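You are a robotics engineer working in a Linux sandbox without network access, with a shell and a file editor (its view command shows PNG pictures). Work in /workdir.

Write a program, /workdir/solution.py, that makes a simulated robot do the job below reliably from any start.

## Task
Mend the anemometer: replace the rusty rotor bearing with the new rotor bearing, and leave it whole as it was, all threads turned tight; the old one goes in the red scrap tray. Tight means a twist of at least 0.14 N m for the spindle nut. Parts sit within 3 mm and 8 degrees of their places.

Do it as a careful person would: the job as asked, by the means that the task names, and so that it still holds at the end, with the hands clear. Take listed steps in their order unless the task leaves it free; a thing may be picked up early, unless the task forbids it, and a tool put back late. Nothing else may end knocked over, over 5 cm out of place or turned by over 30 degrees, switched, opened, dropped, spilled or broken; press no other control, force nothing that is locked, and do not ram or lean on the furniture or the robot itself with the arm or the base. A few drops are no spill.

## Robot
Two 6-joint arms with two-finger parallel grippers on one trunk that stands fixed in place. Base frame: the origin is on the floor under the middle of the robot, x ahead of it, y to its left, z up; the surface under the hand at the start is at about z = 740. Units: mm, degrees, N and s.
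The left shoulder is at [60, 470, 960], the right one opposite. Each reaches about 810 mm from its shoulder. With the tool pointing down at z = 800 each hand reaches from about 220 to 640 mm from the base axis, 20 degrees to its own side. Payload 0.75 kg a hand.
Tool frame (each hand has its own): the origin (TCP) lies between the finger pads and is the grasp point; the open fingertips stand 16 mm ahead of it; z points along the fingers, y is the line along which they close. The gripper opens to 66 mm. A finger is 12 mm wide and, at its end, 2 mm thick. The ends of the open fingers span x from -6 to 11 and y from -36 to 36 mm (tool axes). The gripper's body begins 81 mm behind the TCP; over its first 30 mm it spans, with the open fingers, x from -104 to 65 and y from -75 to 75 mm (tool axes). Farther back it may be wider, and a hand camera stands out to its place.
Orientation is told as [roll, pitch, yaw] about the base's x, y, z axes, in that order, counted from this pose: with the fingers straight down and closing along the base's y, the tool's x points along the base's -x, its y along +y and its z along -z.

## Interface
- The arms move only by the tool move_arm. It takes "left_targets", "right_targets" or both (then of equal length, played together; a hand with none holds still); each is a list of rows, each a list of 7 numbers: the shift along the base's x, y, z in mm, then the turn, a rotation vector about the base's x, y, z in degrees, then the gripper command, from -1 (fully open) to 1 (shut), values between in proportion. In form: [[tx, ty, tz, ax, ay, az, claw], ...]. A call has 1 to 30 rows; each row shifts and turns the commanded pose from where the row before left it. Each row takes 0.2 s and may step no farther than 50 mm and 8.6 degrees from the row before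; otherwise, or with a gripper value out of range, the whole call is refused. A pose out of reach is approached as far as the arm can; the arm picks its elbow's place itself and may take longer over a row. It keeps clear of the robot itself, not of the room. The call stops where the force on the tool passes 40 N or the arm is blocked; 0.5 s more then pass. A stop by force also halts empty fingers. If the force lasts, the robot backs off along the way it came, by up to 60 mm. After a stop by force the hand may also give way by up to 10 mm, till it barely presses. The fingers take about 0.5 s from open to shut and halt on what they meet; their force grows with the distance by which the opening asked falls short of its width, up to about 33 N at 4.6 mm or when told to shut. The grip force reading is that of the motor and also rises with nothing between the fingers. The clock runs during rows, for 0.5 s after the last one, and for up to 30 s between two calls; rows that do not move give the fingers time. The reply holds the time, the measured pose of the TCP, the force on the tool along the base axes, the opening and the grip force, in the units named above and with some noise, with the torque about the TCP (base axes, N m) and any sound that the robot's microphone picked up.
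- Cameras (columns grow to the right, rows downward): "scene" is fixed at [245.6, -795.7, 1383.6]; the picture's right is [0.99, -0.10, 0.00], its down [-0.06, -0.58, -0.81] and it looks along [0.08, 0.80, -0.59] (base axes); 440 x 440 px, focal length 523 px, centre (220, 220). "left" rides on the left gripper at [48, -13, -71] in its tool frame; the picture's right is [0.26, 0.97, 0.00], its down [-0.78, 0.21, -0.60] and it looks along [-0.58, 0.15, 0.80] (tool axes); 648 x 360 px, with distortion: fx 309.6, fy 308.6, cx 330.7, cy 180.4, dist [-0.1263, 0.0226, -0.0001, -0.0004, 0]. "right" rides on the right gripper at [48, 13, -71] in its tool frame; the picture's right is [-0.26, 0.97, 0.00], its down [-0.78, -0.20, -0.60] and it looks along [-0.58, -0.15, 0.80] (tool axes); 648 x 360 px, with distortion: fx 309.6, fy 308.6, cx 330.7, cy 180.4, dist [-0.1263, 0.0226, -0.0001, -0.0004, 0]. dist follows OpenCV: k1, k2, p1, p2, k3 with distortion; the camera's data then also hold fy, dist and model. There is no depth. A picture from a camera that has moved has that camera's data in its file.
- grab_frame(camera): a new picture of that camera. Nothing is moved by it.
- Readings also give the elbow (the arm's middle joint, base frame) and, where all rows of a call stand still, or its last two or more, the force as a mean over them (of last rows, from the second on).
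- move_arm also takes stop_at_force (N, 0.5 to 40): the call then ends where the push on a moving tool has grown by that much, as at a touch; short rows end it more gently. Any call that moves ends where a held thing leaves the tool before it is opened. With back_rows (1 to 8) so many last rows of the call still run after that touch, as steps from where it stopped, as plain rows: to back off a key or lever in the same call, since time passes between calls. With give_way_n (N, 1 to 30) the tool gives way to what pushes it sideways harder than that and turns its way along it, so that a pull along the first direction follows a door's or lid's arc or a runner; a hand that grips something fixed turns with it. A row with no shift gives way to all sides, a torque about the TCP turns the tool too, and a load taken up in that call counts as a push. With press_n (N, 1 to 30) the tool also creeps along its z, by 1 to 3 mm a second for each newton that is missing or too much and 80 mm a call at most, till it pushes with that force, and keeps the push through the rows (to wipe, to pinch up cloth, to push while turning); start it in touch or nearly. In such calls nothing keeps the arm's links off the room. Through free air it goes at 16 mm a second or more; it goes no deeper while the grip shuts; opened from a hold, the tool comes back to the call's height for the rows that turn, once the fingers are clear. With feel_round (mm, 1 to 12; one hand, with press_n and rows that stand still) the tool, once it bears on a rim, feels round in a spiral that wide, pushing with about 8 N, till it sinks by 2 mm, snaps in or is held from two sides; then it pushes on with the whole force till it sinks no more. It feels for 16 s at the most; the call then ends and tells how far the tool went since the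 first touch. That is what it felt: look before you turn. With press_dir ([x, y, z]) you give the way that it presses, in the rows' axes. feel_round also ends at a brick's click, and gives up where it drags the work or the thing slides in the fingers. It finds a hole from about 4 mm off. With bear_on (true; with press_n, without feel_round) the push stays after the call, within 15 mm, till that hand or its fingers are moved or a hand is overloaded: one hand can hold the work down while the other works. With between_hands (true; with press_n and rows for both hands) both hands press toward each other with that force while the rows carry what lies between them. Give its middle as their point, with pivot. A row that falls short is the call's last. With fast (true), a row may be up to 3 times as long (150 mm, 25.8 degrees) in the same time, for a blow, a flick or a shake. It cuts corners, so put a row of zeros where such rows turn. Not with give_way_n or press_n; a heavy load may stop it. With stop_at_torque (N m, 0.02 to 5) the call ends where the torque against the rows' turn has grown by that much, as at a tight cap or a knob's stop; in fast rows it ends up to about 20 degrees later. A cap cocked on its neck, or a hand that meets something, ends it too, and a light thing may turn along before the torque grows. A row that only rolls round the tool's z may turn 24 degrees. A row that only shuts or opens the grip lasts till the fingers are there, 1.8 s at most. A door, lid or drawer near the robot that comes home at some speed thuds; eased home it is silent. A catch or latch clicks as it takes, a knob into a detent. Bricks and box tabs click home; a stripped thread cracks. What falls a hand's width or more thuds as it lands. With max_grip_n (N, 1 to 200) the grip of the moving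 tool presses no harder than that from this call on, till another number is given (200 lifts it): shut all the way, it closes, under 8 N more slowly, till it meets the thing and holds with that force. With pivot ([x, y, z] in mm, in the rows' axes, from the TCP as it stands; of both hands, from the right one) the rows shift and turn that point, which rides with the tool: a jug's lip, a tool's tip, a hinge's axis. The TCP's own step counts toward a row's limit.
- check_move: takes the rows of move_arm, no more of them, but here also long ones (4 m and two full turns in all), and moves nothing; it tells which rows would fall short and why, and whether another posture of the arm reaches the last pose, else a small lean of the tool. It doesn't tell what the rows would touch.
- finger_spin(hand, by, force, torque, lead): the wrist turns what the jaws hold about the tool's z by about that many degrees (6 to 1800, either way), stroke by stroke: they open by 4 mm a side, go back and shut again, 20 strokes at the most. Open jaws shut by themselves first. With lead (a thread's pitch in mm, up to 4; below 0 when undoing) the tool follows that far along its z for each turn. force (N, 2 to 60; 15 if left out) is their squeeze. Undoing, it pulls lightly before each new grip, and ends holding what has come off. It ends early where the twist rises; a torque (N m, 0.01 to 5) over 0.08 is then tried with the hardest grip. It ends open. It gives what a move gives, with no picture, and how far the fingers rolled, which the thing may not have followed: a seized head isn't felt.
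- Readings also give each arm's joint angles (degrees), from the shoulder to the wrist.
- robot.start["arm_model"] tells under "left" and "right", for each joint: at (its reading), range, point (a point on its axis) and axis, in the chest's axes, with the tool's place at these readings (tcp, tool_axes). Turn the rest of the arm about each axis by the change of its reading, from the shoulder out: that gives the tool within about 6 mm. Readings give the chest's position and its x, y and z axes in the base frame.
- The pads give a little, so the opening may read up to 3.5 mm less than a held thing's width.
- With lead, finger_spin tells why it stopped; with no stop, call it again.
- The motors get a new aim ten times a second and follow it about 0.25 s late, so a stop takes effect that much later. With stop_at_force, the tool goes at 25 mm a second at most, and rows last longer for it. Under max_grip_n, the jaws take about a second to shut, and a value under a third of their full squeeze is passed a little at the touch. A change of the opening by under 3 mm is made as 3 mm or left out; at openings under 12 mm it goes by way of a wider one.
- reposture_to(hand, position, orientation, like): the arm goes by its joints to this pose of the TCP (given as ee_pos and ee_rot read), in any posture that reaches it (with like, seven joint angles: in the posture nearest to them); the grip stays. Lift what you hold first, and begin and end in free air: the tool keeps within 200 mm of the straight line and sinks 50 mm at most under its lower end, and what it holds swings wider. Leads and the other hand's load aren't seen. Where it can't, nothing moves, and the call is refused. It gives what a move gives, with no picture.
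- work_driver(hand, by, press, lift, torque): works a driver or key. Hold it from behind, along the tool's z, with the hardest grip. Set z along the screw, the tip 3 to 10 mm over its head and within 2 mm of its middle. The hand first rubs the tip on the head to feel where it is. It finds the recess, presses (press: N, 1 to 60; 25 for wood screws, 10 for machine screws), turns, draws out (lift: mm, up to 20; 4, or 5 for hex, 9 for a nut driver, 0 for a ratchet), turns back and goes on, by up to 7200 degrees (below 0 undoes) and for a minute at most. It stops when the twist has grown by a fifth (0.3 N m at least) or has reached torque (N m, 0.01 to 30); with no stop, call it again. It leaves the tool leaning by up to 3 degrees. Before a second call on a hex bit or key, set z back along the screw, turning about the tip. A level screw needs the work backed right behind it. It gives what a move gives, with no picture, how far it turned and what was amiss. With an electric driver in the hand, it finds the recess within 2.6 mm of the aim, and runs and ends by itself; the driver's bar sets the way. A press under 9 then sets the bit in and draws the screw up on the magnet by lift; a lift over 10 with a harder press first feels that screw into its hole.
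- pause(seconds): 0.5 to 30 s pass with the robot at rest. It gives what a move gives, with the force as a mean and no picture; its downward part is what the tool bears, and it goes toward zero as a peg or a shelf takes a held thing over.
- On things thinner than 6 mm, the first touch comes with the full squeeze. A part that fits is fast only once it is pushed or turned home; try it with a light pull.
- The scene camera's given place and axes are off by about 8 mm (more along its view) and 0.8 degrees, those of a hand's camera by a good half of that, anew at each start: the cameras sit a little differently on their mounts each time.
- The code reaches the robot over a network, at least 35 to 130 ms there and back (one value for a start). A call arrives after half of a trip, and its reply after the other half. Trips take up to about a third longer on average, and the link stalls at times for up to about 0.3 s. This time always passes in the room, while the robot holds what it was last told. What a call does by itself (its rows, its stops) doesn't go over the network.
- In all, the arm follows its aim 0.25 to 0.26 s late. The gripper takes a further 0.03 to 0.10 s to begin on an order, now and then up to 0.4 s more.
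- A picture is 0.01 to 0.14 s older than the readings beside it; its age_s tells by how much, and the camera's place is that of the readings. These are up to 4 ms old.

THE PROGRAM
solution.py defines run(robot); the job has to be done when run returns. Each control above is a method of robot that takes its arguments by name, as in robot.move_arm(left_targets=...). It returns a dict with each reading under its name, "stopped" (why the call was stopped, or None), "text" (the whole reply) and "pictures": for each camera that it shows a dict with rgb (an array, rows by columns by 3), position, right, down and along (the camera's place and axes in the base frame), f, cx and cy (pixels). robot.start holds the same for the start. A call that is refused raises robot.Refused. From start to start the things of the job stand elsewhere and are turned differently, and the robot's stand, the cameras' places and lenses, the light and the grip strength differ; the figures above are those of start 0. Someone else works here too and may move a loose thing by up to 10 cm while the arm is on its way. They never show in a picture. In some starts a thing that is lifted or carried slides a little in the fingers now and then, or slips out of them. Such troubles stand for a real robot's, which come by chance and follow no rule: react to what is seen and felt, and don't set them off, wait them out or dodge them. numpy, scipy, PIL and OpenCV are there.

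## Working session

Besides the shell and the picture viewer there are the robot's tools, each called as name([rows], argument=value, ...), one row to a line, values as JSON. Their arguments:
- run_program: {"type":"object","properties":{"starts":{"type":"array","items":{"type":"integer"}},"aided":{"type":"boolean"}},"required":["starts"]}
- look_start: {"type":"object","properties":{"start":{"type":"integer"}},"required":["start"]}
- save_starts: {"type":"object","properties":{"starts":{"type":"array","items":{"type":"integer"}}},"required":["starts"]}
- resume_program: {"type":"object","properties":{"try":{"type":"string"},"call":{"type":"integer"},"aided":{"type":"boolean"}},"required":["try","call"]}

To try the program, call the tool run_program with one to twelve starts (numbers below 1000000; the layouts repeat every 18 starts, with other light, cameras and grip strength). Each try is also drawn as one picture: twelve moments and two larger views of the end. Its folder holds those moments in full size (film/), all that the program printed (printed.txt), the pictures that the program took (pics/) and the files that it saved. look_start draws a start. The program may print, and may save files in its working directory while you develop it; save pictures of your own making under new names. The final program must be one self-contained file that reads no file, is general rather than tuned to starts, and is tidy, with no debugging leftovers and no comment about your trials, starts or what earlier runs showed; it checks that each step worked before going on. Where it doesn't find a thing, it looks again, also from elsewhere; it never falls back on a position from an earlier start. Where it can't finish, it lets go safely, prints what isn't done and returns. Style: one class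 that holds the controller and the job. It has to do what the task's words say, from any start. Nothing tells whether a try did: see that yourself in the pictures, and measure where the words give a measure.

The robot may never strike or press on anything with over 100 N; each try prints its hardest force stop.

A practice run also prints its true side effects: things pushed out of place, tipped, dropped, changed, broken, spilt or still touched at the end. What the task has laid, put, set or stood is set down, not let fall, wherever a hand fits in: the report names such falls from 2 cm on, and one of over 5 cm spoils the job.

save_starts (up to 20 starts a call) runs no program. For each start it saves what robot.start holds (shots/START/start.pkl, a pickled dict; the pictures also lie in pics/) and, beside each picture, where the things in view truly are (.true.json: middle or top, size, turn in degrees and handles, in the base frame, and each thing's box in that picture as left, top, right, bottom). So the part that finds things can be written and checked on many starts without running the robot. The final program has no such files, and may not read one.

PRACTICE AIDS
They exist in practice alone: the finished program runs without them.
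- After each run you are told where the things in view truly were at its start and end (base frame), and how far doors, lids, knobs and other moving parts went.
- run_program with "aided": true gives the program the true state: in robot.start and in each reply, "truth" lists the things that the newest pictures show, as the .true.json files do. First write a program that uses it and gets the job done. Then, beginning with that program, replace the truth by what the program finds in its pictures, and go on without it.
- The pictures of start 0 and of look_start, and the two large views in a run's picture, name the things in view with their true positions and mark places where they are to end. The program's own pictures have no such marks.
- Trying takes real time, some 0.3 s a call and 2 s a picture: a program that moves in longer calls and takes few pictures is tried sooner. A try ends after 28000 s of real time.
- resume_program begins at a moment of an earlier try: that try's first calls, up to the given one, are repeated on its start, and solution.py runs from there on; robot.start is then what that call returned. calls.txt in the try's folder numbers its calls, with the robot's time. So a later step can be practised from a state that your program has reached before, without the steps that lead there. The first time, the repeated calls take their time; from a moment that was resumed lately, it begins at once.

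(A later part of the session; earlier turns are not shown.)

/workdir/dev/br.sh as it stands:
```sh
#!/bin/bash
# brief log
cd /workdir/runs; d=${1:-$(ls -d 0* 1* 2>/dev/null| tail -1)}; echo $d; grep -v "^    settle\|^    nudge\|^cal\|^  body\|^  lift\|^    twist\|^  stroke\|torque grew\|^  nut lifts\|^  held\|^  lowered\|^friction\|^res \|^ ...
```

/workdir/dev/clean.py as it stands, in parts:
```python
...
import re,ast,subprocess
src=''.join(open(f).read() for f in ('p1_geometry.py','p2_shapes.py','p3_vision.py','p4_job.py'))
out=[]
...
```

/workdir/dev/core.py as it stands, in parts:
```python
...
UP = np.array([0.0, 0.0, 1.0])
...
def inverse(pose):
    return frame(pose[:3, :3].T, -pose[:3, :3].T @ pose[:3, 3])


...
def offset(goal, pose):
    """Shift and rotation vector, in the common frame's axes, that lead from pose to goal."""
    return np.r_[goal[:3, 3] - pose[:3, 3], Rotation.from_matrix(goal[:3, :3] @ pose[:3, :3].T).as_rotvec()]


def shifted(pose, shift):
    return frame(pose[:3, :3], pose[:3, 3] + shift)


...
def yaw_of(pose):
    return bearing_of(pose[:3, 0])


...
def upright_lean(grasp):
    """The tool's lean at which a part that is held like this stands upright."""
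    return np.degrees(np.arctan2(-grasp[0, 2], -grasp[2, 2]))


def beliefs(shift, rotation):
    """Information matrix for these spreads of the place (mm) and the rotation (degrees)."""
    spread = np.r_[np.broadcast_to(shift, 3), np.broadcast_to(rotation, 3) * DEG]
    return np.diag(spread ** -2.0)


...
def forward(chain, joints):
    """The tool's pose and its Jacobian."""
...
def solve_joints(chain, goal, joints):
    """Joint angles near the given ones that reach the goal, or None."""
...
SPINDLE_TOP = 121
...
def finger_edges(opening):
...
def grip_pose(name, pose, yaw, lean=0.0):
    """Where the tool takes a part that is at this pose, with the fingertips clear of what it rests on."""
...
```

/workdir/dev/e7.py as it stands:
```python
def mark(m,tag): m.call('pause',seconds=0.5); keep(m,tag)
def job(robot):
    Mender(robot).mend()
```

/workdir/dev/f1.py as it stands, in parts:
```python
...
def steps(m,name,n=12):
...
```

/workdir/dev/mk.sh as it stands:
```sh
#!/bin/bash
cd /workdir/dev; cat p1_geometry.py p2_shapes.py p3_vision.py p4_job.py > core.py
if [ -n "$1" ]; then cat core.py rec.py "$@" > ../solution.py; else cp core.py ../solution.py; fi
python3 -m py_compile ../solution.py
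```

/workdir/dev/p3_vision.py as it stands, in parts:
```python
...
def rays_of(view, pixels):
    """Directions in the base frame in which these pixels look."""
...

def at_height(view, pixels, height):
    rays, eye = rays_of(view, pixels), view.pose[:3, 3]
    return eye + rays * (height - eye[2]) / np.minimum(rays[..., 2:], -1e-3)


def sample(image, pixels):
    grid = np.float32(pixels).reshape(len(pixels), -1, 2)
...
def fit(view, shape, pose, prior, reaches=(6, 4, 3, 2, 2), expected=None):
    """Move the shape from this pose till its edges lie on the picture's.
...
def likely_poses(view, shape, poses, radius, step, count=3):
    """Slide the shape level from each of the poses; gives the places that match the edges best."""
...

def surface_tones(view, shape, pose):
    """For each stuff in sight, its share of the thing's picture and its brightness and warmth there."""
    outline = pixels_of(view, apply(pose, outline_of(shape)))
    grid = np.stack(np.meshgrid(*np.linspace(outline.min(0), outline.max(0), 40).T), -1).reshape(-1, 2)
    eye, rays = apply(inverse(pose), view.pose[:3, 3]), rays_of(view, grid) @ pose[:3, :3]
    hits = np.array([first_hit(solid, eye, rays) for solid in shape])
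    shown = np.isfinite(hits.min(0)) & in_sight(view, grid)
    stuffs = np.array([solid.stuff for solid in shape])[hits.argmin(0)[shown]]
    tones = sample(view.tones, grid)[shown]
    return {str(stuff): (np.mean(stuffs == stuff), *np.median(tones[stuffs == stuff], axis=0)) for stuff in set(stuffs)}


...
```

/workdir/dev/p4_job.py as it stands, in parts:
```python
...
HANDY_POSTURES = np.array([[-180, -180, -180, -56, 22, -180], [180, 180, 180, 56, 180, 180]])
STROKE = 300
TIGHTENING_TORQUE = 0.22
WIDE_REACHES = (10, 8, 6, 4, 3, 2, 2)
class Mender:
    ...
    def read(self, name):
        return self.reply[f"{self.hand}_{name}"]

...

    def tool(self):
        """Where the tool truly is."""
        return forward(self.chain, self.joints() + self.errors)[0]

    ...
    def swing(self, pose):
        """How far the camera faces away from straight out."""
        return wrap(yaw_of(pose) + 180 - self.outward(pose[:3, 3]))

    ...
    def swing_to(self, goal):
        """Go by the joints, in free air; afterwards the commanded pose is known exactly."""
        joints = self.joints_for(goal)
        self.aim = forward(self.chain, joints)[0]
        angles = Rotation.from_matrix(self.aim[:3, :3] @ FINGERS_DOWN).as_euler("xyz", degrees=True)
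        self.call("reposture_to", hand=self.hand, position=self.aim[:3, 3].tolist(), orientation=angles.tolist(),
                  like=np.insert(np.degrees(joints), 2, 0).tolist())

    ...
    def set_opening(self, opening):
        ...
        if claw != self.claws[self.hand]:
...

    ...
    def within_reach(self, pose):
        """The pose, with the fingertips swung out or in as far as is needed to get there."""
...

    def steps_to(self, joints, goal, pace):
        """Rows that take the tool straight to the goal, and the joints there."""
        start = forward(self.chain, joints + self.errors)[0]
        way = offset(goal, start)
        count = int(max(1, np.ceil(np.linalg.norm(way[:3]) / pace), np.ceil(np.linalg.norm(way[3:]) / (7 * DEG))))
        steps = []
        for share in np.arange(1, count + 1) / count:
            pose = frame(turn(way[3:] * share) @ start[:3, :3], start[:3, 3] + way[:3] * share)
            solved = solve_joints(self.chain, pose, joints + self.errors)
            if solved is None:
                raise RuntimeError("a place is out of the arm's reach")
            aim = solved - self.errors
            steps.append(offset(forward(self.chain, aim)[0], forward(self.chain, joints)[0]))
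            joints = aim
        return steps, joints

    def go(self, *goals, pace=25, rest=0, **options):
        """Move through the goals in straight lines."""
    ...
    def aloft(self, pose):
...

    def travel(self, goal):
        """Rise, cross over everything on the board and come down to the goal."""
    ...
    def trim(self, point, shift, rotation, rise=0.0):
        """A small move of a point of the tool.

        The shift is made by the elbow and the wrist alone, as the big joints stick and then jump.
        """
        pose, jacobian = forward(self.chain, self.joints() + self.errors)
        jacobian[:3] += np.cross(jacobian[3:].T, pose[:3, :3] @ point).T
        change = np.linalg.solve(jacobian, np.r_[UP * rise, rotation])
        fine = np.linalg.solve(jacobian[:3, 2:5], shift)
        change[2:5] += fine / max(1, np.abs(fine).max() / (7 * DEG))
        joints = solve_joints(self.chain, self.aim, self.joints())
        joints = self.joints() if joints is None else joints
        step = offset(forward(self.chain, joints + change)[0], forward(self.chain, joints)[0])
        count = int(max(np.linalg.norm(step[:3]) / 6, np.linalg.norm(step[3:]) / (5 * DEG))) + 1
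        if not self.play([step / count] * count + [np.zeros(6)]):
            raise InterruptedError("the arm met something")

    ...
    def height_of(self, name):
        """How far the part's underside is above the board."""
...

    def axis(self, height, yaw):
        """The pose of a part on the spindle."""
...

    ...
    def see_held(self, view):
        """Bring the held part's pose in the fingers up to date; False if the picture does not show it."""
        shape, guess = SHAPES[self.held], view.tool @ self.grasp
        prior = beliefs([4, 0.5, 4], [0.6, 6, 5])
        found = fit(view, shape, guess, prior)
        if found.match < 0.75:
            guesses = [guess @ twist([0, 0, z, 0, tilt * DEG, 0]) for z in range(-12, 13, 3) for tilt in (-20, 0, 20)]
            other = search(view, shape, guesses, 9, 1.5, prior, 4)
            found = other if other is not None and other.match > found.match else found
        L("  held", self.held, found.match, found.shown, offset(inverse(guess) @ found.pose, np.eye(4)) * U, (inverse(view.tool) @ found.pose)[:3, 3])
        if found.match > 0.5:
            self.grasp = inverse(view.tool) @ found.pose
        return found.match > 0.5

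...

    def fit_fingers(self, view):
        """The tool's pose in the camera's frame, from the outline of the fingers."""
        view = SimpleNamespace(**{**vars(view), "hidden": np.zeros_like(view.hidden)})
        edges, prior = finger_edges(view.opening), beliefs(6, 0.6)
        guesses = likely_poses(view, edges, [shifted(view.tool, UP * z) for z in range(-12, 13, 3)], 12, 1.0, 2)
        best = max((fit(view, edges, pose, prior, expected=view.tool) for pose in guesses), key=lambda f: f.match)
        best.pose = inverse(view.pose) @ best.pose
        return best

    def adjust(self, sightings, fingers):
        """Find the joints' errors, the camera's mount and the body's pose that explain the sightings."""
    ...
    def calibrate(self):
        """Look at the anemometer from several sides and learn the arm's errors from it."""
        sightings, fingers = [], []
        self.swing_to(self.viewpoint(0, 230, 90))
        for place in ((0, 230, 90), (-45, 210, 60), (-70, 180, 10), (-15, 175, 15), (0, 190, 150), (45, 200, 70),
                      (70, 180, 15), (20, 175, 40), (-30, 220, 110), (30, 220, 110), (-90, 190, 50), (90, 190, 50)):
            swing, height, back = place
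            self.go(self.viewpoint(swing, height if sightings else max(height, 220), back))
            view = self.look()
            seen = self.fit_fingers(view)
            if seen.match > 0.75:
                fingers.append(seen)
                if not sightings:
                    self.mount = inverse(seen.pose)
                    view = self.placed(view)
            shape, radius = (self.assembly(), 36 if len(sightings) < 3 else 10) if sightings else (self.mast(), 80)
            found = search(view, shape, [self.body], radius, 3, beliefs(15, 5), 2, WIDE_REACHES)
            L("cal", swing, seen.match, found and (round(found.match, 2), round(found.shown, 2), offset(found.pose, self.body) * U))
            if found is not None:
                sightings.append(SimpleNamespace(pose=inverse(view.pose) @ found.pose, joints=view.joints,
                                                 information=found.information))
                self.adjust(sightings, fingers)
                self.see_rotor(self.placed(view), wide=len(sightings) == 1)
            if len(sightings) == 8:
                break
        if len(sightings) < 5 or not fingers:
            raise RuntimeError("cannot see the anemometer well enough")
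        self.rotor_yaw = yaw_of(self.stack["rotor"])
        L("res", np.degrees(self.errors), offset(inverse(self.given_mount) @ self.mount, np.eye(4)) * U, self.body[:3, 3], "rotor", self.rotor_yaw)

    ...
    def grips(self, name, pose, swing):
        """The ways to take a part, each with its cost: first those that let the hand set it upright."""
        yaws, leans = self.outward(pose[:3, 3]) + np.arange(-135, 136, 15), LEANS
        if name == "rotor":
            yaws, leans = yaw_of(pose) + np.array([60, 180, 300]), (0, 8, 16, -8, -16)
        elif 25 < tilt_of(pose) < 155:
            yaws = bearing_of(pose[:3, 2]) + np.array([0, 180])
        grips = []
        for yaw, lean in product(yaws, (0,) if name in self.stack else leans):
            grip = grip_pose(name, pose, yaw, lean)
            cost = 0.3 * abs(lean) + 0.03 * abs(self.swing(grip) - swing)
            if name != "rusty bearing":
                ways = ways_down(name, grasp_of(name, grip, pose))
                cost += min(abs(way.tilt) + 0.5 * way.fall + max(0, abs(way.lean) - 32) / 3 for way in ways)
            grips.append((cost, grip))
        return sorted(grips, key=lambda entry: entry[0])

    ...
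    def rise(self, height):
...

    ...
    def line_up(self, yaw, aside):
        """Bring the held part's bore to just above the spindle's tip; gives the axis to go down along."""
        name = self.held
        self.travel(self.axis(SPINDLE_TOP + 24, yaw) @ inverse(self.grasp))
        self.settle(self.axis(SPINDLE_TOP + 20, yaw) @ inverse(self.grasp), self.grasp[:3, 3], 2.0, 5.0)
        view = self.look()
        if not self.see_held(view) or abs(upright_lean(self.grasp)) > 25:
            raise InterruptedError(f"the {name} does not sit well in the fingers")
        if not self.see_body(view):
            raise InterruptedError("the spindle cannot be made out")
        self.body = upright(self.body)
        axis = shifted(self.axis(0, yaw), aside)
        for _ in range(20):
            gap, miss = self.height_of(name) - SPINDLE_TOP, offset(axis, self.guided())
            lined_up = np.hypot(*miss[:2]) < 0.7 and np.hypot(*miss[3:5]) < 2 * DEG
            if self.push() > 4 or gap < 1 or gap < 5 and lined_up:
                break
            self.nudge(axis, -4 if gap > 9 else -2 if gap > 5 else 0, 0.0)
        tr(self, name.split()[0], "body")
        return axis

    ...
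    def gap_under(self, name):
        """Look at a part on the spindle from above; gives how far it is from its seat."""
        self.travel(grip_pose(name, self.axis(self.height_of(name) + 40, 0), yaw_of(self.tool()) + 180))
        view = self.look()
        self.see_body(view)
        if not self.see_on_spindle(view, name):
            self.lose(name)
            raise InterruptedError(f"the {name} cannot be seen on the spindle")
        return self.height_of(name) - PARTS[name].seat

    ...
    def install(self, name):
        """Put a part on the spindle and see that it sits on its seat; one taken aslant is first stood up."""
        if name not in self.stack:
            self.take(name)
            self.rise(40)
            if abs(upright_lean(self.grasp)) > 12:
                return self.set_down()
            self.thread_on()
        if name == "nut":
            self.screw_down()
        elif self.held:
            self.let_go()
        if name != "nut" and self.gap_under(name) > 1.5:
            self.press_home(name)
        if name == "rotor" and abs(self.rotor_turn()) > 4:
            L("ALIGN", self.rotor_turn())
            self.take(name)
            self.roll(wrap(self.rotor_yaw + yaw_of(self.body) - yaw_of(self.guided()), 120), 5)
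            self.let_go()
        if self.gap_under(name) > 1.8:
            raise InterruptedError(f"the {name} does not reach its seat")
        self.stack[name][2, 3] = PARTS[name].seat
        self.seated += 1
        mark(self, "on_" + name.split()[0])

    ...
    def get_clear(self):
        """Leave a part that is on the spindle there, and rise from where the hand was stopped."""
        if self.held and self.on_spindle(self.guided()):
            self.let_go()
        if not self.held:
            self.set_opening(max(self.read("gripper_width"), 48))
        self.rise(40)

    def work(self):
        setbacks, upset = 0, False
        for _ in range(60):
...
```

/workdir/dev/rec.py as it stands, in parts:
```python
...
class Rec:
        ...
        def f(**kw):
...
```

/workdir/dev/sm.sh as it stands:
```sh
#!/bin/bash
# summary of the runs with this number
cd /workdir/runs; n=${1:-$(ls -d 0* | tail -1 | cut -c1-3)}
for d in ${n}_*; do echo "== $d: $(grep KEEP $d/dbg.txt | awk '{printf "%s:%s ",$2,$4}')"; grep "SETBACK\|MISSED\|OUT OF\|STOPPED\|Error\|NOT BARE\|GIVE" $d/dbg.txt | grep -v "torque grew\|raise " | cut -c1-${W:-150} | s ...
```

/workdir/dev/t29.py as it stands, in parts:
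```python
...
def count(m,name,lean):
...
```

View /workdir/pics/m.png

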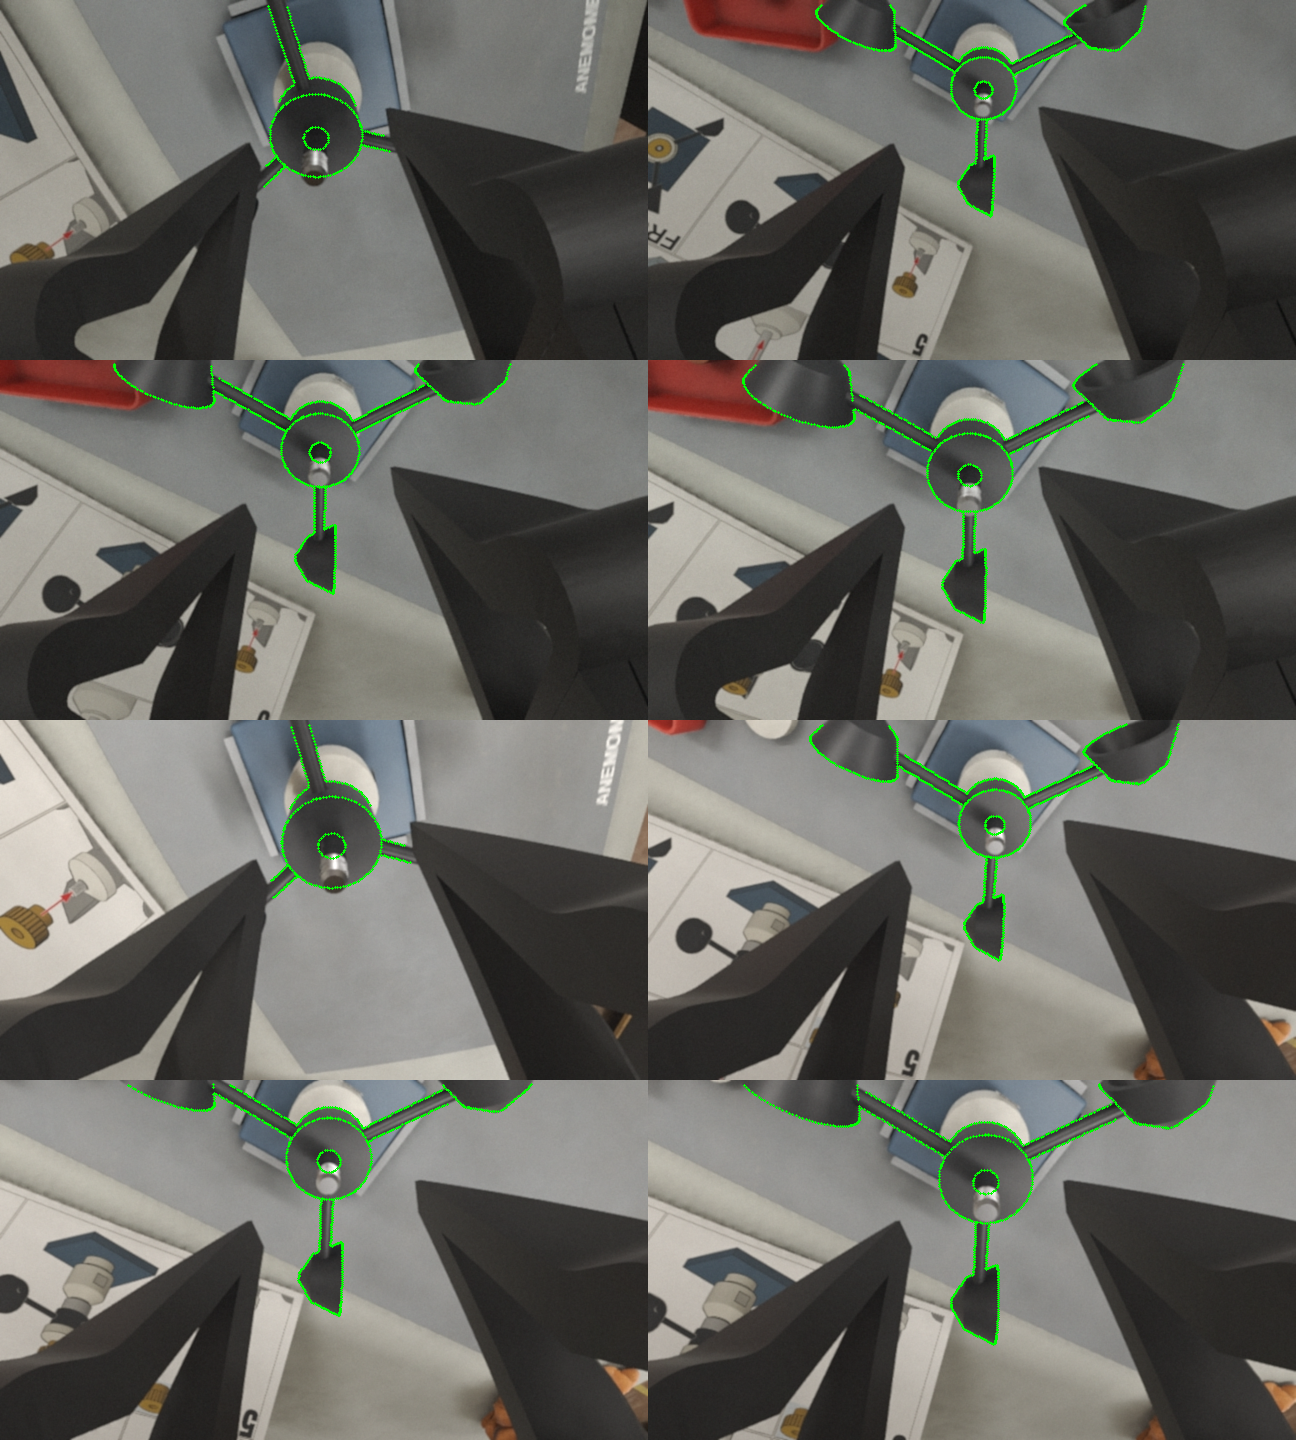

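```bash
cd /workdir/dev; cat ed1.py; python3 - <<'E'
import re
p='p4_job.py'; s=open(p).read()
def sub(a,b,n=1):
    global s
    assert s.count(a)==n,(a,s.count(a)); s=s.replace(a,b)
sub('''    def tool(self):
        """Where the tool truly is."""''','''    def lag(self):
        """How far the motors trail their aims."""
        joints = self.joints()
        aims = solve_joints(self.chain, self.aim, joints)
        return np.zeros(6) if aims is None else aims - joints

    def tool(self):
        """Where the tool truly is."""''')
sub('''        steps = []
        for share in np.arange(1, count + 1) / count:''','''        steps, lag = [], self.lag()
        for share in np.arange(1, count + 1) / count:''')
sub('''            if solved is None:
                raise RuntimeError("a place is out of the arm's reach")
            aim = solved - self.errors
            steps.append(offset(forward(self.chain, aim)[0], forward(self.chain, joints)[0]))
            joints = aim
''','''            if solved is None:
                raise InterruptedError("the way leads out of the arm's reach")
            before, joints = joints, solved - self.errors
            steps.append(self.step_between(before + lag, joints + lag))
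''')
sub('''    def steps_to(self, joints, goal, pace):''','''    def step_between(self, start, end):
        return offset(forward(self.chain, end)[0], forward(self.chain, start)[0])

    def steps_to(self, joints, goal, pace):''')
sub('''        joints = solve_joints(self.chain, self.aim, self.joints())
        joints = self.joints() if joints is None else joints
        step = offset(forward(self.chain, joints + change)[0], forward(self.chain, joints)[0])
''','''        aims = self.joints() + self.lag()
        step = self.step_between(aims, aims + change)
''')
sub('''        self.travel(self.axis(SPINDLE_TOP + 24, yaw) @ inverse(self.grasp))
''','''        self.travel(self.within_reach(self.axis(SPINDLE_TOP + 24, yaw) @ inverse(self.grasp)))
''')
sub('''        self.travel(grip_pose(name, self.axis(self.height_of(name) + 40, 0), yaw_of(self.tool()) + 180))
''','''        above = self.axis(self.height_of(name) + (80 if name == "rotor" else 40), 0)
        self.travel(self.within_reach(grip_pose(name, above, yaw_of(self.tool()) + 180)))
''')
sub('''            if abs(upright_lean(self.grasp)) > 12:''','''            if abs(upright_lean(self.grasp)) > MOST_LEAN:''')
sub('''abs(upright_lean(self.grasp)) > 25:''','''abs(upright_lean(self.grasp)) > 2 * MOST_LEAN:''')
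sub('''STROKE = 300
''','''MOST_LEAN = 6
STROKE = 300
''')
sub('''            cost = 0.3 * abs(lean) + 0.03 * abs(self.swing(grip) - swing)''','''            cost = 0.3 * abs(lean) + 8 * (lean != 0) + 0.03 * abs(self.swing(grip) - swing)''')
sub('''            self.set_opening(max(self.read("gripper_width"), 48))
        self.rise(40)
''','''            self.set_opening(max(self.read("gripper_width"), 48))
        self.rise(40)
        self.go(self.within_reach(shifted(self.aloft(self.tool()), UP * 20)))
        self.swing_to(self.within_reach(self.tool()))
''')
sub('''(inverse(view.tool) @ found.pose)[:3, 3])''','''(inverse(view.tool) @ found.pose)[:3, 3], "lean", upright_lean(inverse(view.tool) @ found.pose))''')
sub('''    def fit_fingers(self, view):
        """The tool's pose in the camera's frame, from the outline of the fingers."""
        view = SimpleNamespace(**{**vars(view), "hidden": np.zeros_like(view.hidden)})
        edges, prior = finger_edges(view.opening), beliefs(6, 0.6)
        guesses = likely_poses(view, edges, [shifted(view.tool, UP * z) for z in range(-12, 13, 3)], 12, 1.0, 2)
        best = max((fit(view, edges, pose, prior, expected=view.tool) for pose in guesses), key=lambda f: f.match)
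        best.pose = inverse(view.pose) @ best.pose
        return best

''','')
sub('self.fit_fingers(view)','fit_fingers(view)')
open(p,'w').write(s)
p='p3_vision.py'; s=open(p).read()
sub('''def at_height(view, pixels, height):
    rays, eye = rays_of(view, pixels), view.pose[:3, 3]
    return eye + rays * (height - eye[2]) / np.minimum(rays[..., 2:], -1e-3)


''','')
sub('''def surface_tones(''','''def fit_fingers(view):
    """The tool's pose in the camera's frame, from the outline of the fingers."""
    view = SimpleNamespace(**{**vars(view), "hidden": np.zeros_like(view.hidden)})
    edges, prior = finger_edges(view.opening), beliefs(6, 0.6)
    guesses = likely_poses(view, edges, [shifted(view.tool, UP * z) for z in range(-12, 13, 3)], 12, 1.0, 2)
    best = max((fit(view, edges, pose, prior, expected=view.tool) for pose in guesses), key=lambda found: found.match)
    best.pose = inverse(view.pose) @ best.pose
    return best


def surface_tones(''')
s=s.rstrip()+'\n\n\n'
open(p,'w').write(s)
E
python3 clean.py; ./mk.sh e7.py; grep -n "def swing_to" -A8 p4_job.py
```

```text
import re
def sub(path, old, new, count=1):
    s=open(path).read()
    assert s.count(old)>=1, ("missing", old[:80])
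    assert count!=1 or s.count(old)==1, ("many", old[:80])
    open(path,'w').write(s.replace(old,new))
def between(path, a, b, new):
    s=open(path).read()
    i=s.index(a); j=s.index(b,i+1) if b else len(s)
    open(path,'w').write(s[:i]+new+s[j:])
leftover set()
1789 lines
118:    def swing_to(self, goal):
119-        """Go by the joints, in free air; afterwards the commanded pose is known exactly."""
120-        joints = self.joints_for(goal)
121-        self.aim = forward(self.chain, joints)[0]
122-        angles = Rotation.from_matrix(self.aim[:3, :3] @ FINGERS_DOWN).as_euler("xyz", degrees=True)
123-        self.call("reposture_to", hand=self.hand, position=self.aim[:3, 3].tolist(), orientation=angles.tolist(),
124-                  like=np.insert(np.degrees(joints), 2, 0).tolist())
125-
126-    def roll(self, degrees, pace=20, rise=0.0, **options):
```

run_program(starts=[9,10,12,13,15,17,32,23], aided=true)

```text
start 9: the program ran to its end; ended at 771 s after 581 calls; force stops 0; side effects: none; picture: runs/044_start9/film.png
truly, at the start (base frame, mm): new rotor bearing middle [363.0, -172.0, 757.0], turned -54.0 degrees; cup rotor middle [447.0, -79.0, 836.0], turned -90.0 degrees; rain cowl middle [450.0, -60.0, 853.0], turned -90.0 degrees; spindle nut middle [450.0, -60.0, 870.0], turned -90.0 degrees; rusty rotor bearing middle [450.0, -60.0, 819.0], turned -90.0 degrees; red scrap tray inside top [463.0, -247.0, 754.0], turned 96.0 degrees; anemometer body middle [450.0, -60.0, 811.0], turned -90.0 degrees; anemometer kit board middle [420.0, -60.0, 749.0], turned -90.0 degrees; scrap tray middle [463.0, -247.0, 764.0], turned 96.0 degrees
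truly, at the end (base frame, mm): new rotor bearing middle [450.0, -60.0, 819.0], turned -54.0 degrees; cup rotor middle [446.0, -79.0, 836.0], turned -91.0 degrees; rain cowl middle [450.0, -60.0, 853.0], turned -91.0 degrees; spindle nut middle [450.0, -60.0, 870.0], turned 100.0 degrees; rusty rotor bearing middle [461.0, -247.0, 761.0], turned -129.0 degrees; red scrap tray inside top [463.0, -247.0, 754.0], turned 96.0 degrees; anemometer body middle [450.0, -60.0, 811.0], turned -91.0 degrees; anemometer kit board middle [420.0, -60.0, 749.0], turned -90.0 degrees; scrap tray middle [463.0, -247.0, 764.0], turned 96.0 degrees; anemometer leaflet middle [718.0, -126.0, 873.0], turned -90.0 degrees
The anemometer has its new bearing, the nut is tight and the rusty bearing is in the tray.

start 10: the program ran to its end; ended at 779 s after 601 calls; force stops 0; side effects: none; picture: runs/044_start10/film.png
truly, at the start (base frame, mm): new rotor bearing middle [357.0, -217.0, 757.0], turned 144.0 degrees; cup rotor middle [447.0, -79.0, 836.0], turned -90.0 degrees; rain cowl middle [450.0, -60.0, 853.0], turned -90.0 degrees; spindle nut middle [450.0, -60.0, 870.0], turned -90.0 degrees; rusty rotor bearing middle [450.0, -60.0, 819.0], turned -90.0 degrees; red scrap tray inside top [490.0, -320.0, 754.0], turned -90.0 degrees; anemometer body middle [450.0, -60.0, 811.0], turned -90.0 degrees; scrap tray middle [490.0, -320.0, 764.0], turned -90.0 degrees; anemometer kit board middle [420.0, -60.0, 749.0], turned -90.0 degrees
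truly, at the end (base frame, mm): new rotor bearing middle [449.0, -60.0, 819.0], turned 149.0 degrees; cup rotor middle [446.0, -79.0, 836.0], turned -88.0 degrees; rain cowl middle [449.0, -60.0, 853.0], turned -88.0 degrees; spindle nut middle [450.0, -60.0, 870.0], turned 121.0 degrees; rusty rotor bearing middle [492.0, -319.0, 761.0], turned -120.0 degrees; red scrap tray inside top [490.0, -320.0, 754.0], turned -90.0 degrees; anemometer body middle [450.0, -60.0, 811.0], turned -91.0 degrees; anemometer kit board middle [420.0, -60.0, 749.0], turned -90.0 degrees; anemometer leaflet middle [703.0, 0.0, 873.0], turned -90.0 degrees; scrap tray middle [490.0, -320.0, 764.0], turned -90.0 degrees
The anemometer has its new bearing, the nut is tight and the rusty bearing is in the tray.

start 12: the program ran to its end; ended at 804 s after 578 calls; force stops 0; side effects: none; picture: runs/044_start12/film.png
truly, at the start (base frame, mm): new rotor bearing middle [485.0, -184.0, 757.0], turned 56.0 degrees; cup rotor middle [447.0, -79.0, 836.0], turned -90.0 degrees; rain cowl middle [450.0, -60.0, 853.0], turned -90.0 degrees; spindle nut middle [450.0, -60.0, 870.0], turned -90.0 degrees; rusty rotor bearing middle [450.0, -60.0, 819.0], turned -90.0 degrees; red scrap tray inside top [374.0, -251.0, 754.0], turned -169.0 degrees; anemometer body middle [450.0, -60.0, 811.0], turned -90.0 degrees; scrap tray middle [374.0, -251.0, 764.0], turned -169.0 degrees; anemometer kit board middle [420.0, -60.0, 749.0], turned -90.0 degrees
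truly, at the end (base frame, mm): cup rotor middle [446.0, -79.0, 836.0], turned -91.0 degrees; rain cowl middle [449.0, -60.0, 853.0], turned -94.0 degrees; spindle nut middle [450.0, -60.0, 870.0], turned 112.0 degrees; rusty rotor bearing middle [374.0, -253.0, 761.0], turned -36.0 degrees; red scrap tray inside top [374.0, -251.0, 754.0], turned -169.0 degrees; anemometer body middle [450.0, -60.0, 811.0], turned -91.0 degrees; anemometer kit board middle [420.0, -60.0, 749.0], turned -90.0 degrees; scrap tray middle [374.0, -251.0, 764.0], turned -169.0 degrees; anemometer leaflet middle [734.0, 30.0, 873.0], turned -93.0 degrees
The anemometer has its new bearing, the nut is tight and the rusty bearing is in the tray.

start 13: the program ran to its end; ended at 475 s after 334 calls; force stops 0; side effects: anemometer worn was dropped, not set down; picture: runs/044_start13/film.png
truly, at the start (base frame, mm): new rotor bearing middle [359.0, -178.0, 757.0], turned -124.0 degrees; cup rotor middle [447.0, -79.0, 836.0], turned -90.0 degrees; rain cowl middle [450.0, -60.0, 853.0], turned -90.0 degrees; spindle nut middle [450.0, -60.0, 870.0], turned -90.0 degrees; rusty rotor bearing middle [450.0, -60.0, 819.0], turned -90.0 degrees; red scrap tray inside top [391.0, -294.0, 754.0], turned -49.0 degrees; scrap tray middle [391.0, -294.0, 764.0], turned -49.0 degrees; anemometer body middle [450.0, -60.0, 811.0], turned -90.0 degrees; anemometer kit board middle [420.0, -60.0, 749.0], turned -90.0 degrees
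truly, at the end (base frame, mm): new rotor bearing middle [359.0, -178.0, 757.0], turned -124.0 degrees; cup rotor middle [483.0, -189.0, 771.0], turned 151.0 degrees; rain cowl middle [479.0, -369.0, 757.0], turned -122.0 degrees; spindle nut middle [318.0, -123.0, 760.0], turned 18.0 degrees; rusty rotor bearing middle [438.0, -136.0, 757.0], turned 168.0 degrees; red scrap tray inside top [391.0, -294.0, 754.0], turned -49.0 degrees; scrap tray middle [391.0, -294.0, 764.0], turned -49.0 degrees; anemometer body middle [450.0, -60.0, 811.0], turned -89.0 degrees; anemometer kit board middle [420.0, -60.0, 749.0], turned -90.0 degrees
Stopped because cannot get at the rusty bearing. Not done: the new bearing is not fitted; the rotor is not fitted; the cowl is not fitted; the nut is not fitted; the rusty bearing is not in the tray.

start 15: the program ran to its end; ended at 768 s after 578 calls; force stops 0; side effects: none; picture: runs/044_start15/film.png
truly, at the start (base frame, mm): new rotor bearing middle [381.0, -194.0, 757.0], turned -52.0 degrees; cup rotor middle [397.0, -79.0, 836.0], turned -90.0 degrees; rain cowl middle [400.0, -60.0, 853.0], turned -90.0 degrees; spindle nut middle [400.0, -60.0, 870.0], turned -90.0 degrees; rusty rotor bearing middle [400.0, -60.0, 819.0], turned -90.0 degrees; red scrap tray inside top [440.0, -320.0, 754.0], turned -90.0 degrees; scrap tray middle [440.0, -320.0, 764.0], turned -90.0 degrees; anemometer body middle [400.0, -60.0, 811.0], turned -90.0 degrees; anemometer kit board middle [370.0, -60.0, 749.0], turned -90.0 degrees; anemometer leaflet middle [677.0, -132.0, 873.0], turned -84.0 degrees
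truly, at the end (base frame, mm): new rotor bearing middle [400.0, -60.0, 819.0], turned -43.0 degrees; cup rotor middle [396.0, -79.0, 836.0], turned -90.0 degrees; rain cowl middle [400.0, -60.0, 853.0], turned -176.0 degrees; spindle nut middle [400.0, -60.0, 870.0], turned 180.0 degrees; rusty rotor bearing middle [440.0, -320.0, 761.0], turned -145.0 degrees; red scrap tray inside top [440.0, -320.0, 754.0], turned -90.0 degrees; anemometer body middle [400.0, -60.0, 811.0], turned -91.0 degrees; anemometer kit board middle [370.0, -60.0, 749.0], turned -90.0 degrees; anemometer leaflet middle [677.0, -132.0, 873.0], turned -84.0 degrees; scrap tray middle [440.0, -320.0, 764.0], turned -90.0 degrees; orange t-shirt middle [583.0, 463.0, 784.0], its own corners (two of the hem, then the upper outer ends) [[574.0, 557.0, 744.0], [602.0, 453.0, 742.0], [454.0, 544.0, 752.0], [642.0, 532.0, 741.0]], the middle of its top edge [550.0, 353.0, 744.0], 12% lying open
The anemometer has its new bearing, the nut is tight and the rusty bearing is in the tray.

start 17: the program ran to its end; ended at 779 s after 584 calls; force stops 0; side effects: none; picture: runs/044_start17/film.png
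truly, at the start (base frame, mm): new rotor bearing middle [325.0, -165.0, 757.0], turned 168.0 degrees; cup rotor middle [397.0, -79.0, 836.0], turned -90.0 degrees; rain cowl middle [400.0, -60.0, 853.0], turned -90.0 degrees; spindle nut middle [400.0, -60.0, 870.0], turned -90.0 degrees; rusty rotor bearing middle [400.0, -60.0, 819.0], turned -90.0 degrees; red scrap tray inside top [352.0, -260.0, 754.0], turned 4.0 degrees; anemometer body middle [400.0, -60.0, 811.0], turned -90.0 degrees; anemometer kit board middle [370.0, -60.0, 749.0], turned -90.0 degrees; scrap tray middle [352.0, -260.0, 764.0], turned 4.0 degrees; anemometer leaflet middle [681.0, 30.0, 873.0], turned -81.0 degrees
truly, at the end (base frame, mm): cup rotor middle [396.0, -79.0, 836.0], turned -91.0 degrees; rain cowl middle [400.0, -60.0, 853.0], turned -2.0 degrees; spindle nut middle [400.0, -61.0, 870.0], turned 147.0 degrees; rusty rotor bearing middle [351.0, -262.0, 761.0], turned -55.0 degrees; red scrap tray inside top [352.0, -260.0, 754.0], turned 5.0 degrees; anemometer body middle [400.0, -61.0, 811.0], turned -91.0 degrees; anemometer kit board middle [370.0, -60.0, 749.0], turned -90.0 degrees; scrap tray middle [352.0, -260.0, 764.0], turned 5.0 degrees; anemometer leaflet middle [681.0, 30.0, 873.0], turned -81.0 degrees; orange t-shirt middle [583.0, 463.0, 784.0], its own corners (two of the hem, then the upper outer ends) [[574.0, 557.0, 744.0], [602.0, 453.0, 742.0], [454.0, 544.0, 752.0], [642.0, 532.0, 741.0]], the middle of its top edge [550.0, 353.0, 744.0], 12% lying open
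The anemometer has its new bearing, the nut is tight and the rusty bearing is in the tray.

start 32: the program ran to its end; ended at 784 s after 586 calls; force stops 0; side effects: none; picture: runs/044_start32/film.png
truly, at the start (base frame, mm): new rotor bearing middle [526.0, 165.0, 757.0], turned -68.0 degrees; cup rotor middle [442.0, 260.0, 836.0], turned -45.0 degrees; rain cowl middle [431.0, 276.0, 853.0], turned -45.0 degrees; spindle nut middle [431.0, 276.0, 870.0], turned -45.0 degrees; rusty rotor bearing middle [431.0, 276.0, 819.0], turned -45.0 degrees; red scrap tray inside top [458.0, 42.0, 754.0], turned -131.0 degrees; wire brush middle [658.0, -445.0, 870.0], turned -135.0 degrees; anemometer body middle [431.0, 276.0, 811.0], turned -45.0 degrees; anemometer kit board middle [410.0, 255.0, 749.0], turned -45.0 degrees; base plate middle [778.0, -566.0, 856.0], turned -135.0 degrees
truly, at the end (base frame, mm): new rotor bearing middle [430.0, 276.0, 819.0], turned -60.0 degrees; cup rotor middle [412.0, 275.0, 836.0], turned -165.0 degrees; rain cowl middle [430.0, 277.0, 853.0], turned -45.0 degrees; spindle nut middle [431.0, 276.0, 870.0], turned 154.0 degrees; rusty rotor bearing middle [459.0, 43.0, 761.0], turned -59.0 degrees; red scrap tray inside top [458.0, 42.0, 754.0], turned -131.0 degrees; anemometer body middle [431.0, 276.0, 811.0], turned -45.0 degrees; anemometer kit board middle [410.0, 255.0, 749.0], turned -45.0 degrees; scrap tray middle [458.0, 42.0, 764.0], turned -131.0 degrees; anemometer leaflet middle [666.0, 473.0, 873.0], turned -63.0 degrees; wire brush middle [658.0, -445.0, 870.0], turned -135.0 degrees
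The anemometer has its new bearing, the nut is tight and the rusty bearing is in the tray.

start 23: the program ran to its end; ended at 896 s after 655 calls; force stops 0; side effects: none; picture: runs/044_start23/film.png
truly, at the start (base frame, mm): new rotor bearing middle [465.0, -165.0, 757.0], turned 164.0 degrees; cup rotor middle [397.0, -79.0, 836.0], turned -90.0 degrees; rain cowl middle [400.0, -60.0, 853.0], turned -90.0 degrees; spindle nut middle [400.0, -60.0, 870.0], turned -90.0 degrees; rusty rotor bearing middle [400.0, -60.0, 819.0], turned -90.0 degrees; red scrap tray inside top [440.0, -320.0, 754.0], turned -90.0 degrees; anemometer body middle [400.0, -60.0, 811.0], turned -90.0 degrees; anemometer kit board middle [370.0, -60.0, 749.0], turned -90.0 degrees; scrap tray middle [440.0, -320.0, 764.0], turned -90.0 degrees; anemometer leaflet middle [696.0, -2.0, 873.0], turned -82.0 degrees
truly, at the end (base frame, mm): new rotor bearing middle [400.0, -60.0, 819.0], turned 177.0 degrees; cup rotor middle [395.0, -80.0, 836.0], turned -90.0 degrees; rain cowl middle [399.0, -61.0, 853.0], turned -105.0 degrees; spindle nut middle [399.0, -61.0, 870.0], turned 107.0 degrees; rusty rotor bearing middle [439.0, -321.0, 761.0], turned -150.0 degrees; red scrap tray inside top [440.0, -320.0, 754.0], turned -90.0 degrees; anemometer body middle [399.0, -61.0, 811.0], turned -91.0 degrees; anemometer kit board middle [370.0, -60.0, 749.0], turned -90.0 degrees; anemometer leaflet middle [696.0, -2.0, 873.0], turned -82.0 degrees; scrap tray middle [440.0, -320.0, 764.0], turned -90.0 degrees; orange t-shirt middle [582.0, 463.0, 784.0], its own corners (two of the hem, then the upper outer ends) [[574.0, 557.0, 744.0], [602.0, 453.0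, 742.0], [453.0, 544.0, 752.0], [642.0, 532.0, 741.0]], the middle of its top edge [550.0, 353.0, 744.0], 12% lying open
The anemometer has its new bearing, the nut is tight and the rusty bearing is in the tray.
```

```bash
cd /workdir/dev; ./sm.sh 044; ./br.sh 044_start13 | sed -n '/off_cowl/,/GIVE UP/p'; tail -3 ../runs/044_start13/printed.txt; grep -h "^  held" ../runs/044_*/dbg.txt | awk '{print $2, $NF}' | sort -k1,1 -k2,2n | awk '{a[$1]=a[$1]" "int($2)} END{for(k in a) print k, a[k]}'
```

```text
== 044_start10: ready:41 off_nut:120 off_cowl:167 off_rotor:222 off_rusty:356 on_new:429 on_rotor:478 on_cowl:523 on_nut:600 
SETBACK the rusty bearing has slid in the fingers
== 044_start12: ready:41 off_nut:116 off_cowl:162 off_rotor:221 off_rusty:329 on_new:400 on_rotor:452 on_cowl:492 on_nut:577 
== 044_start13: ready:41 off_nut:118 off_cowl:168 off_rotor:222 
  #301 move_arm STOPPED stopped in row 5 (right hand): the held thing left the tool; the commanded pose is now the measured one
SETBACK the rusty bearing slipped out of the fingers
SETBACK the rusty bearing is no longer in its place
GIVE UP Traceback (most recent call last):
RuntimeError: cannot get at the rusty bearing
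== 044_start15: ready:41 off_nut:123 off_cowl:171 off_rotor:238 off_rusty:344 on_new:408 on_rotor:457 on_cowl:502 on_nut:577 
== 044_start17: ready:41 off_cowl:153 off_rotor:211 off_rusty:317 on_new:413 on_rotor:461 on_cowl:501 on_nut:583 
  #98 move_arm STOPPED stopped in row 18 (right hand): the held thing left the tool; the commanded pose is now the measured one
SETBACK the nut slipped out of the fingers
MISSED THE SPINDLE [  1.15   0.68 120.4    1.06  -1.01   0.03]
== 044_start23: ready:41 off_nut:124 off_cowl:172 off_rotor:251 off_rusty:392 on_new:456 on_rotor:508 on_cowl:557 on_nut:654 
SETBACK the rusty bearing has slid in the fingers
== 044_start32: ready:47 off_nut:125 off_cowl:175 off_rotor:227 off_rusty:338 on_new:404 on_rotor:455 on_cowl:500 on_nut:585 
== 044_start9: ready:41 off_nut:127 off_cowl:172 off_rotor:227 off_rusty:332 on_new:402 on_rotor:456 on_cowl:502 on_nut:580 
KEEP off_cowl call 168
  grip rotor cost 1.35 (45, 'lean', 0)
  grip rotor cost 0.01 (45, 'lean', 0)
  loose rotor 14 board 0.67 0.49 [  49.16 -140.79   20.2 ] tilt 0 to -20
   T new rotor bearing [359.0, -178.0, 757.0] yaw -124.0 tilt 0 [750.0, 764.0]
   T cup rotor [484.0, -188.0, 771.0] yaw 150.0 tilt 0 [750.0, 792.0]
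   T rusty rotor bearing [449.0, -61.0, 819.0] yaw -90.0 tilt 0 [812.0, 826.0]
KEEP off_rotor call 222
  grip rusty bearing cost 0.0 (0, 'lean', 0)
  grip rusty bearing cost 0.0 (0, 'lean', 0)
  #301 move_arm STOPPED stopped in row 5 (right hand): the held thing left the tool; the commanded pose is now the measured one
SETBACK the rusty bearing slipped out of the fingers
   T new rotor bearing [359.0, -178.0, 757.0] yaw -124.0 tilt 0 [750.0, 764.0]
   T cup rotor [484.0, -188.0, 771.0] yaw 150.0 tilt 0 [750.0, 792.0]
   T rain cowl [479.0, -369.0, 757.0] yaw -122.0 tilt 0 [750.0, 764.0]
   T spindle nut [318.0, -123.0, 760.0] yaw 18.0 tilt 0 [750.0, 770.0]
   T rusty rotor bearing [443.0, -108.0, 773.0] yaw 124.0 tilt 73 [753.0, 794.0]
  loose rusty bearing 280 board 0.59 0.59 [ -94.03 -251.09   13.66] tilt 90 to 41
  grip rusty bearing cost 23.93 (15, 'lean', -16)
  grip rusty bearing cost 23.93 (15, 'lean', -16)
SETBACK the rusty bearing is no longer in its place
   T new rotor bearing [359.0, -178.0, 757.0] yaw -124.0 tilt 0 [750.0, 764.0]
   T cup rotor [483.0, -189.0, 771.0] yaw 151.0 tilt 0 [750.0, 792.0]
   T rain cowl [479.0, -369.0, 757.0] yaw -122.0 tilt 0 [750.0, 764.0]
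   T spindle nut [318.0, -123.0, 760.0] yaw 18.0 tilt 0 [750.0, 770.0]
  loose rusty bearing 40 red 0.63 0.74 [-105.58 -232.67   17.68] tilt 89 to 41
  loose rusty bearing 14 red 0.67 0.77 [-105.7  -232.7    17.73] tilt 90 to 41
  grip rusty bearing cost inf False
GIVE UP Traceback (most recent call last):
Stopped because cannot get at the rusty bearing. Not done: the new bearing is not fitted; the rotor is not fitted; the cowl is not fitted; the nut is not fitted; the rusty bearing is not in the tray.
rotor  -1 -1 -1 -1 -1 -1 0 0 0 0 0 0 0 0 0 0 0 0 0 0 0 0 0 0 0 0 0 0 0 0 0 0 0 0 0 0 0 0 0 0 0 0 0 0 0 0 0 0 0 0 0 0 0 0 0 0 0 0 0 0 0 0 0 0 0 0 0 0 0 0 0 0 0 0 0 0 0
nut  -2 -2 -2 0 0 0 0 0 0 0 0 0 0 0 0 0 0 0 0 0 0 0 0 0 0 0 0 0 0 0 0 0 0 0 0 0 0 0 0 0 0 1 1 1 3 3
new  0 0 0 0 0 0 0 0 0 0 0 0 0 0 1 1
rusty  -2 -2 -2 -2 -2 -2 -2 -2 -2 -2 -2 -2 -2 -2 -2 -1 -1 -1 -1 -1 -1 -1 -1 -1 -1 -1 -1 -1 -1 -1 -1 -1 -1 -1 -1 -1 -1 -1 -1 -1 -1 -1 -1 -1 -1 -1 -1 -1 -1 -1 -1 -1 -1 -1 -1 -1 -1 -1 -1 -1 -1 -1 -1 -1 -1 -1 -1 -1 -1 0 0 0 0 0 0 0 0 0 0 0 0 0 0 0 0 0 0 0 0 0 0 0 0 0 0 0 0 0 0 0 0 0 0 0 0 0 0 0 0 0 0 0 0 0 0 0 0 0 0 0 0 0 0 0 0 0 0 0 0 0 0 0 0 0 0 0 0 0 0 0 0 0 0 0 0 0 0 0 0 0 0 0 0 0 0 0 0 0 0 0 0 0 0 0 0 1 1 1 1 1 1
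cowl  0 0 0 0 0 0 0 0 0 0 0 0 0 0 0 0 0 0 0 0 0 0 0 0 0 0 0 0 0 0 0 0 0 0 0 0 0 0 0 0 0 0 0 0 0 0 0 0 0 0 0 0 0
```

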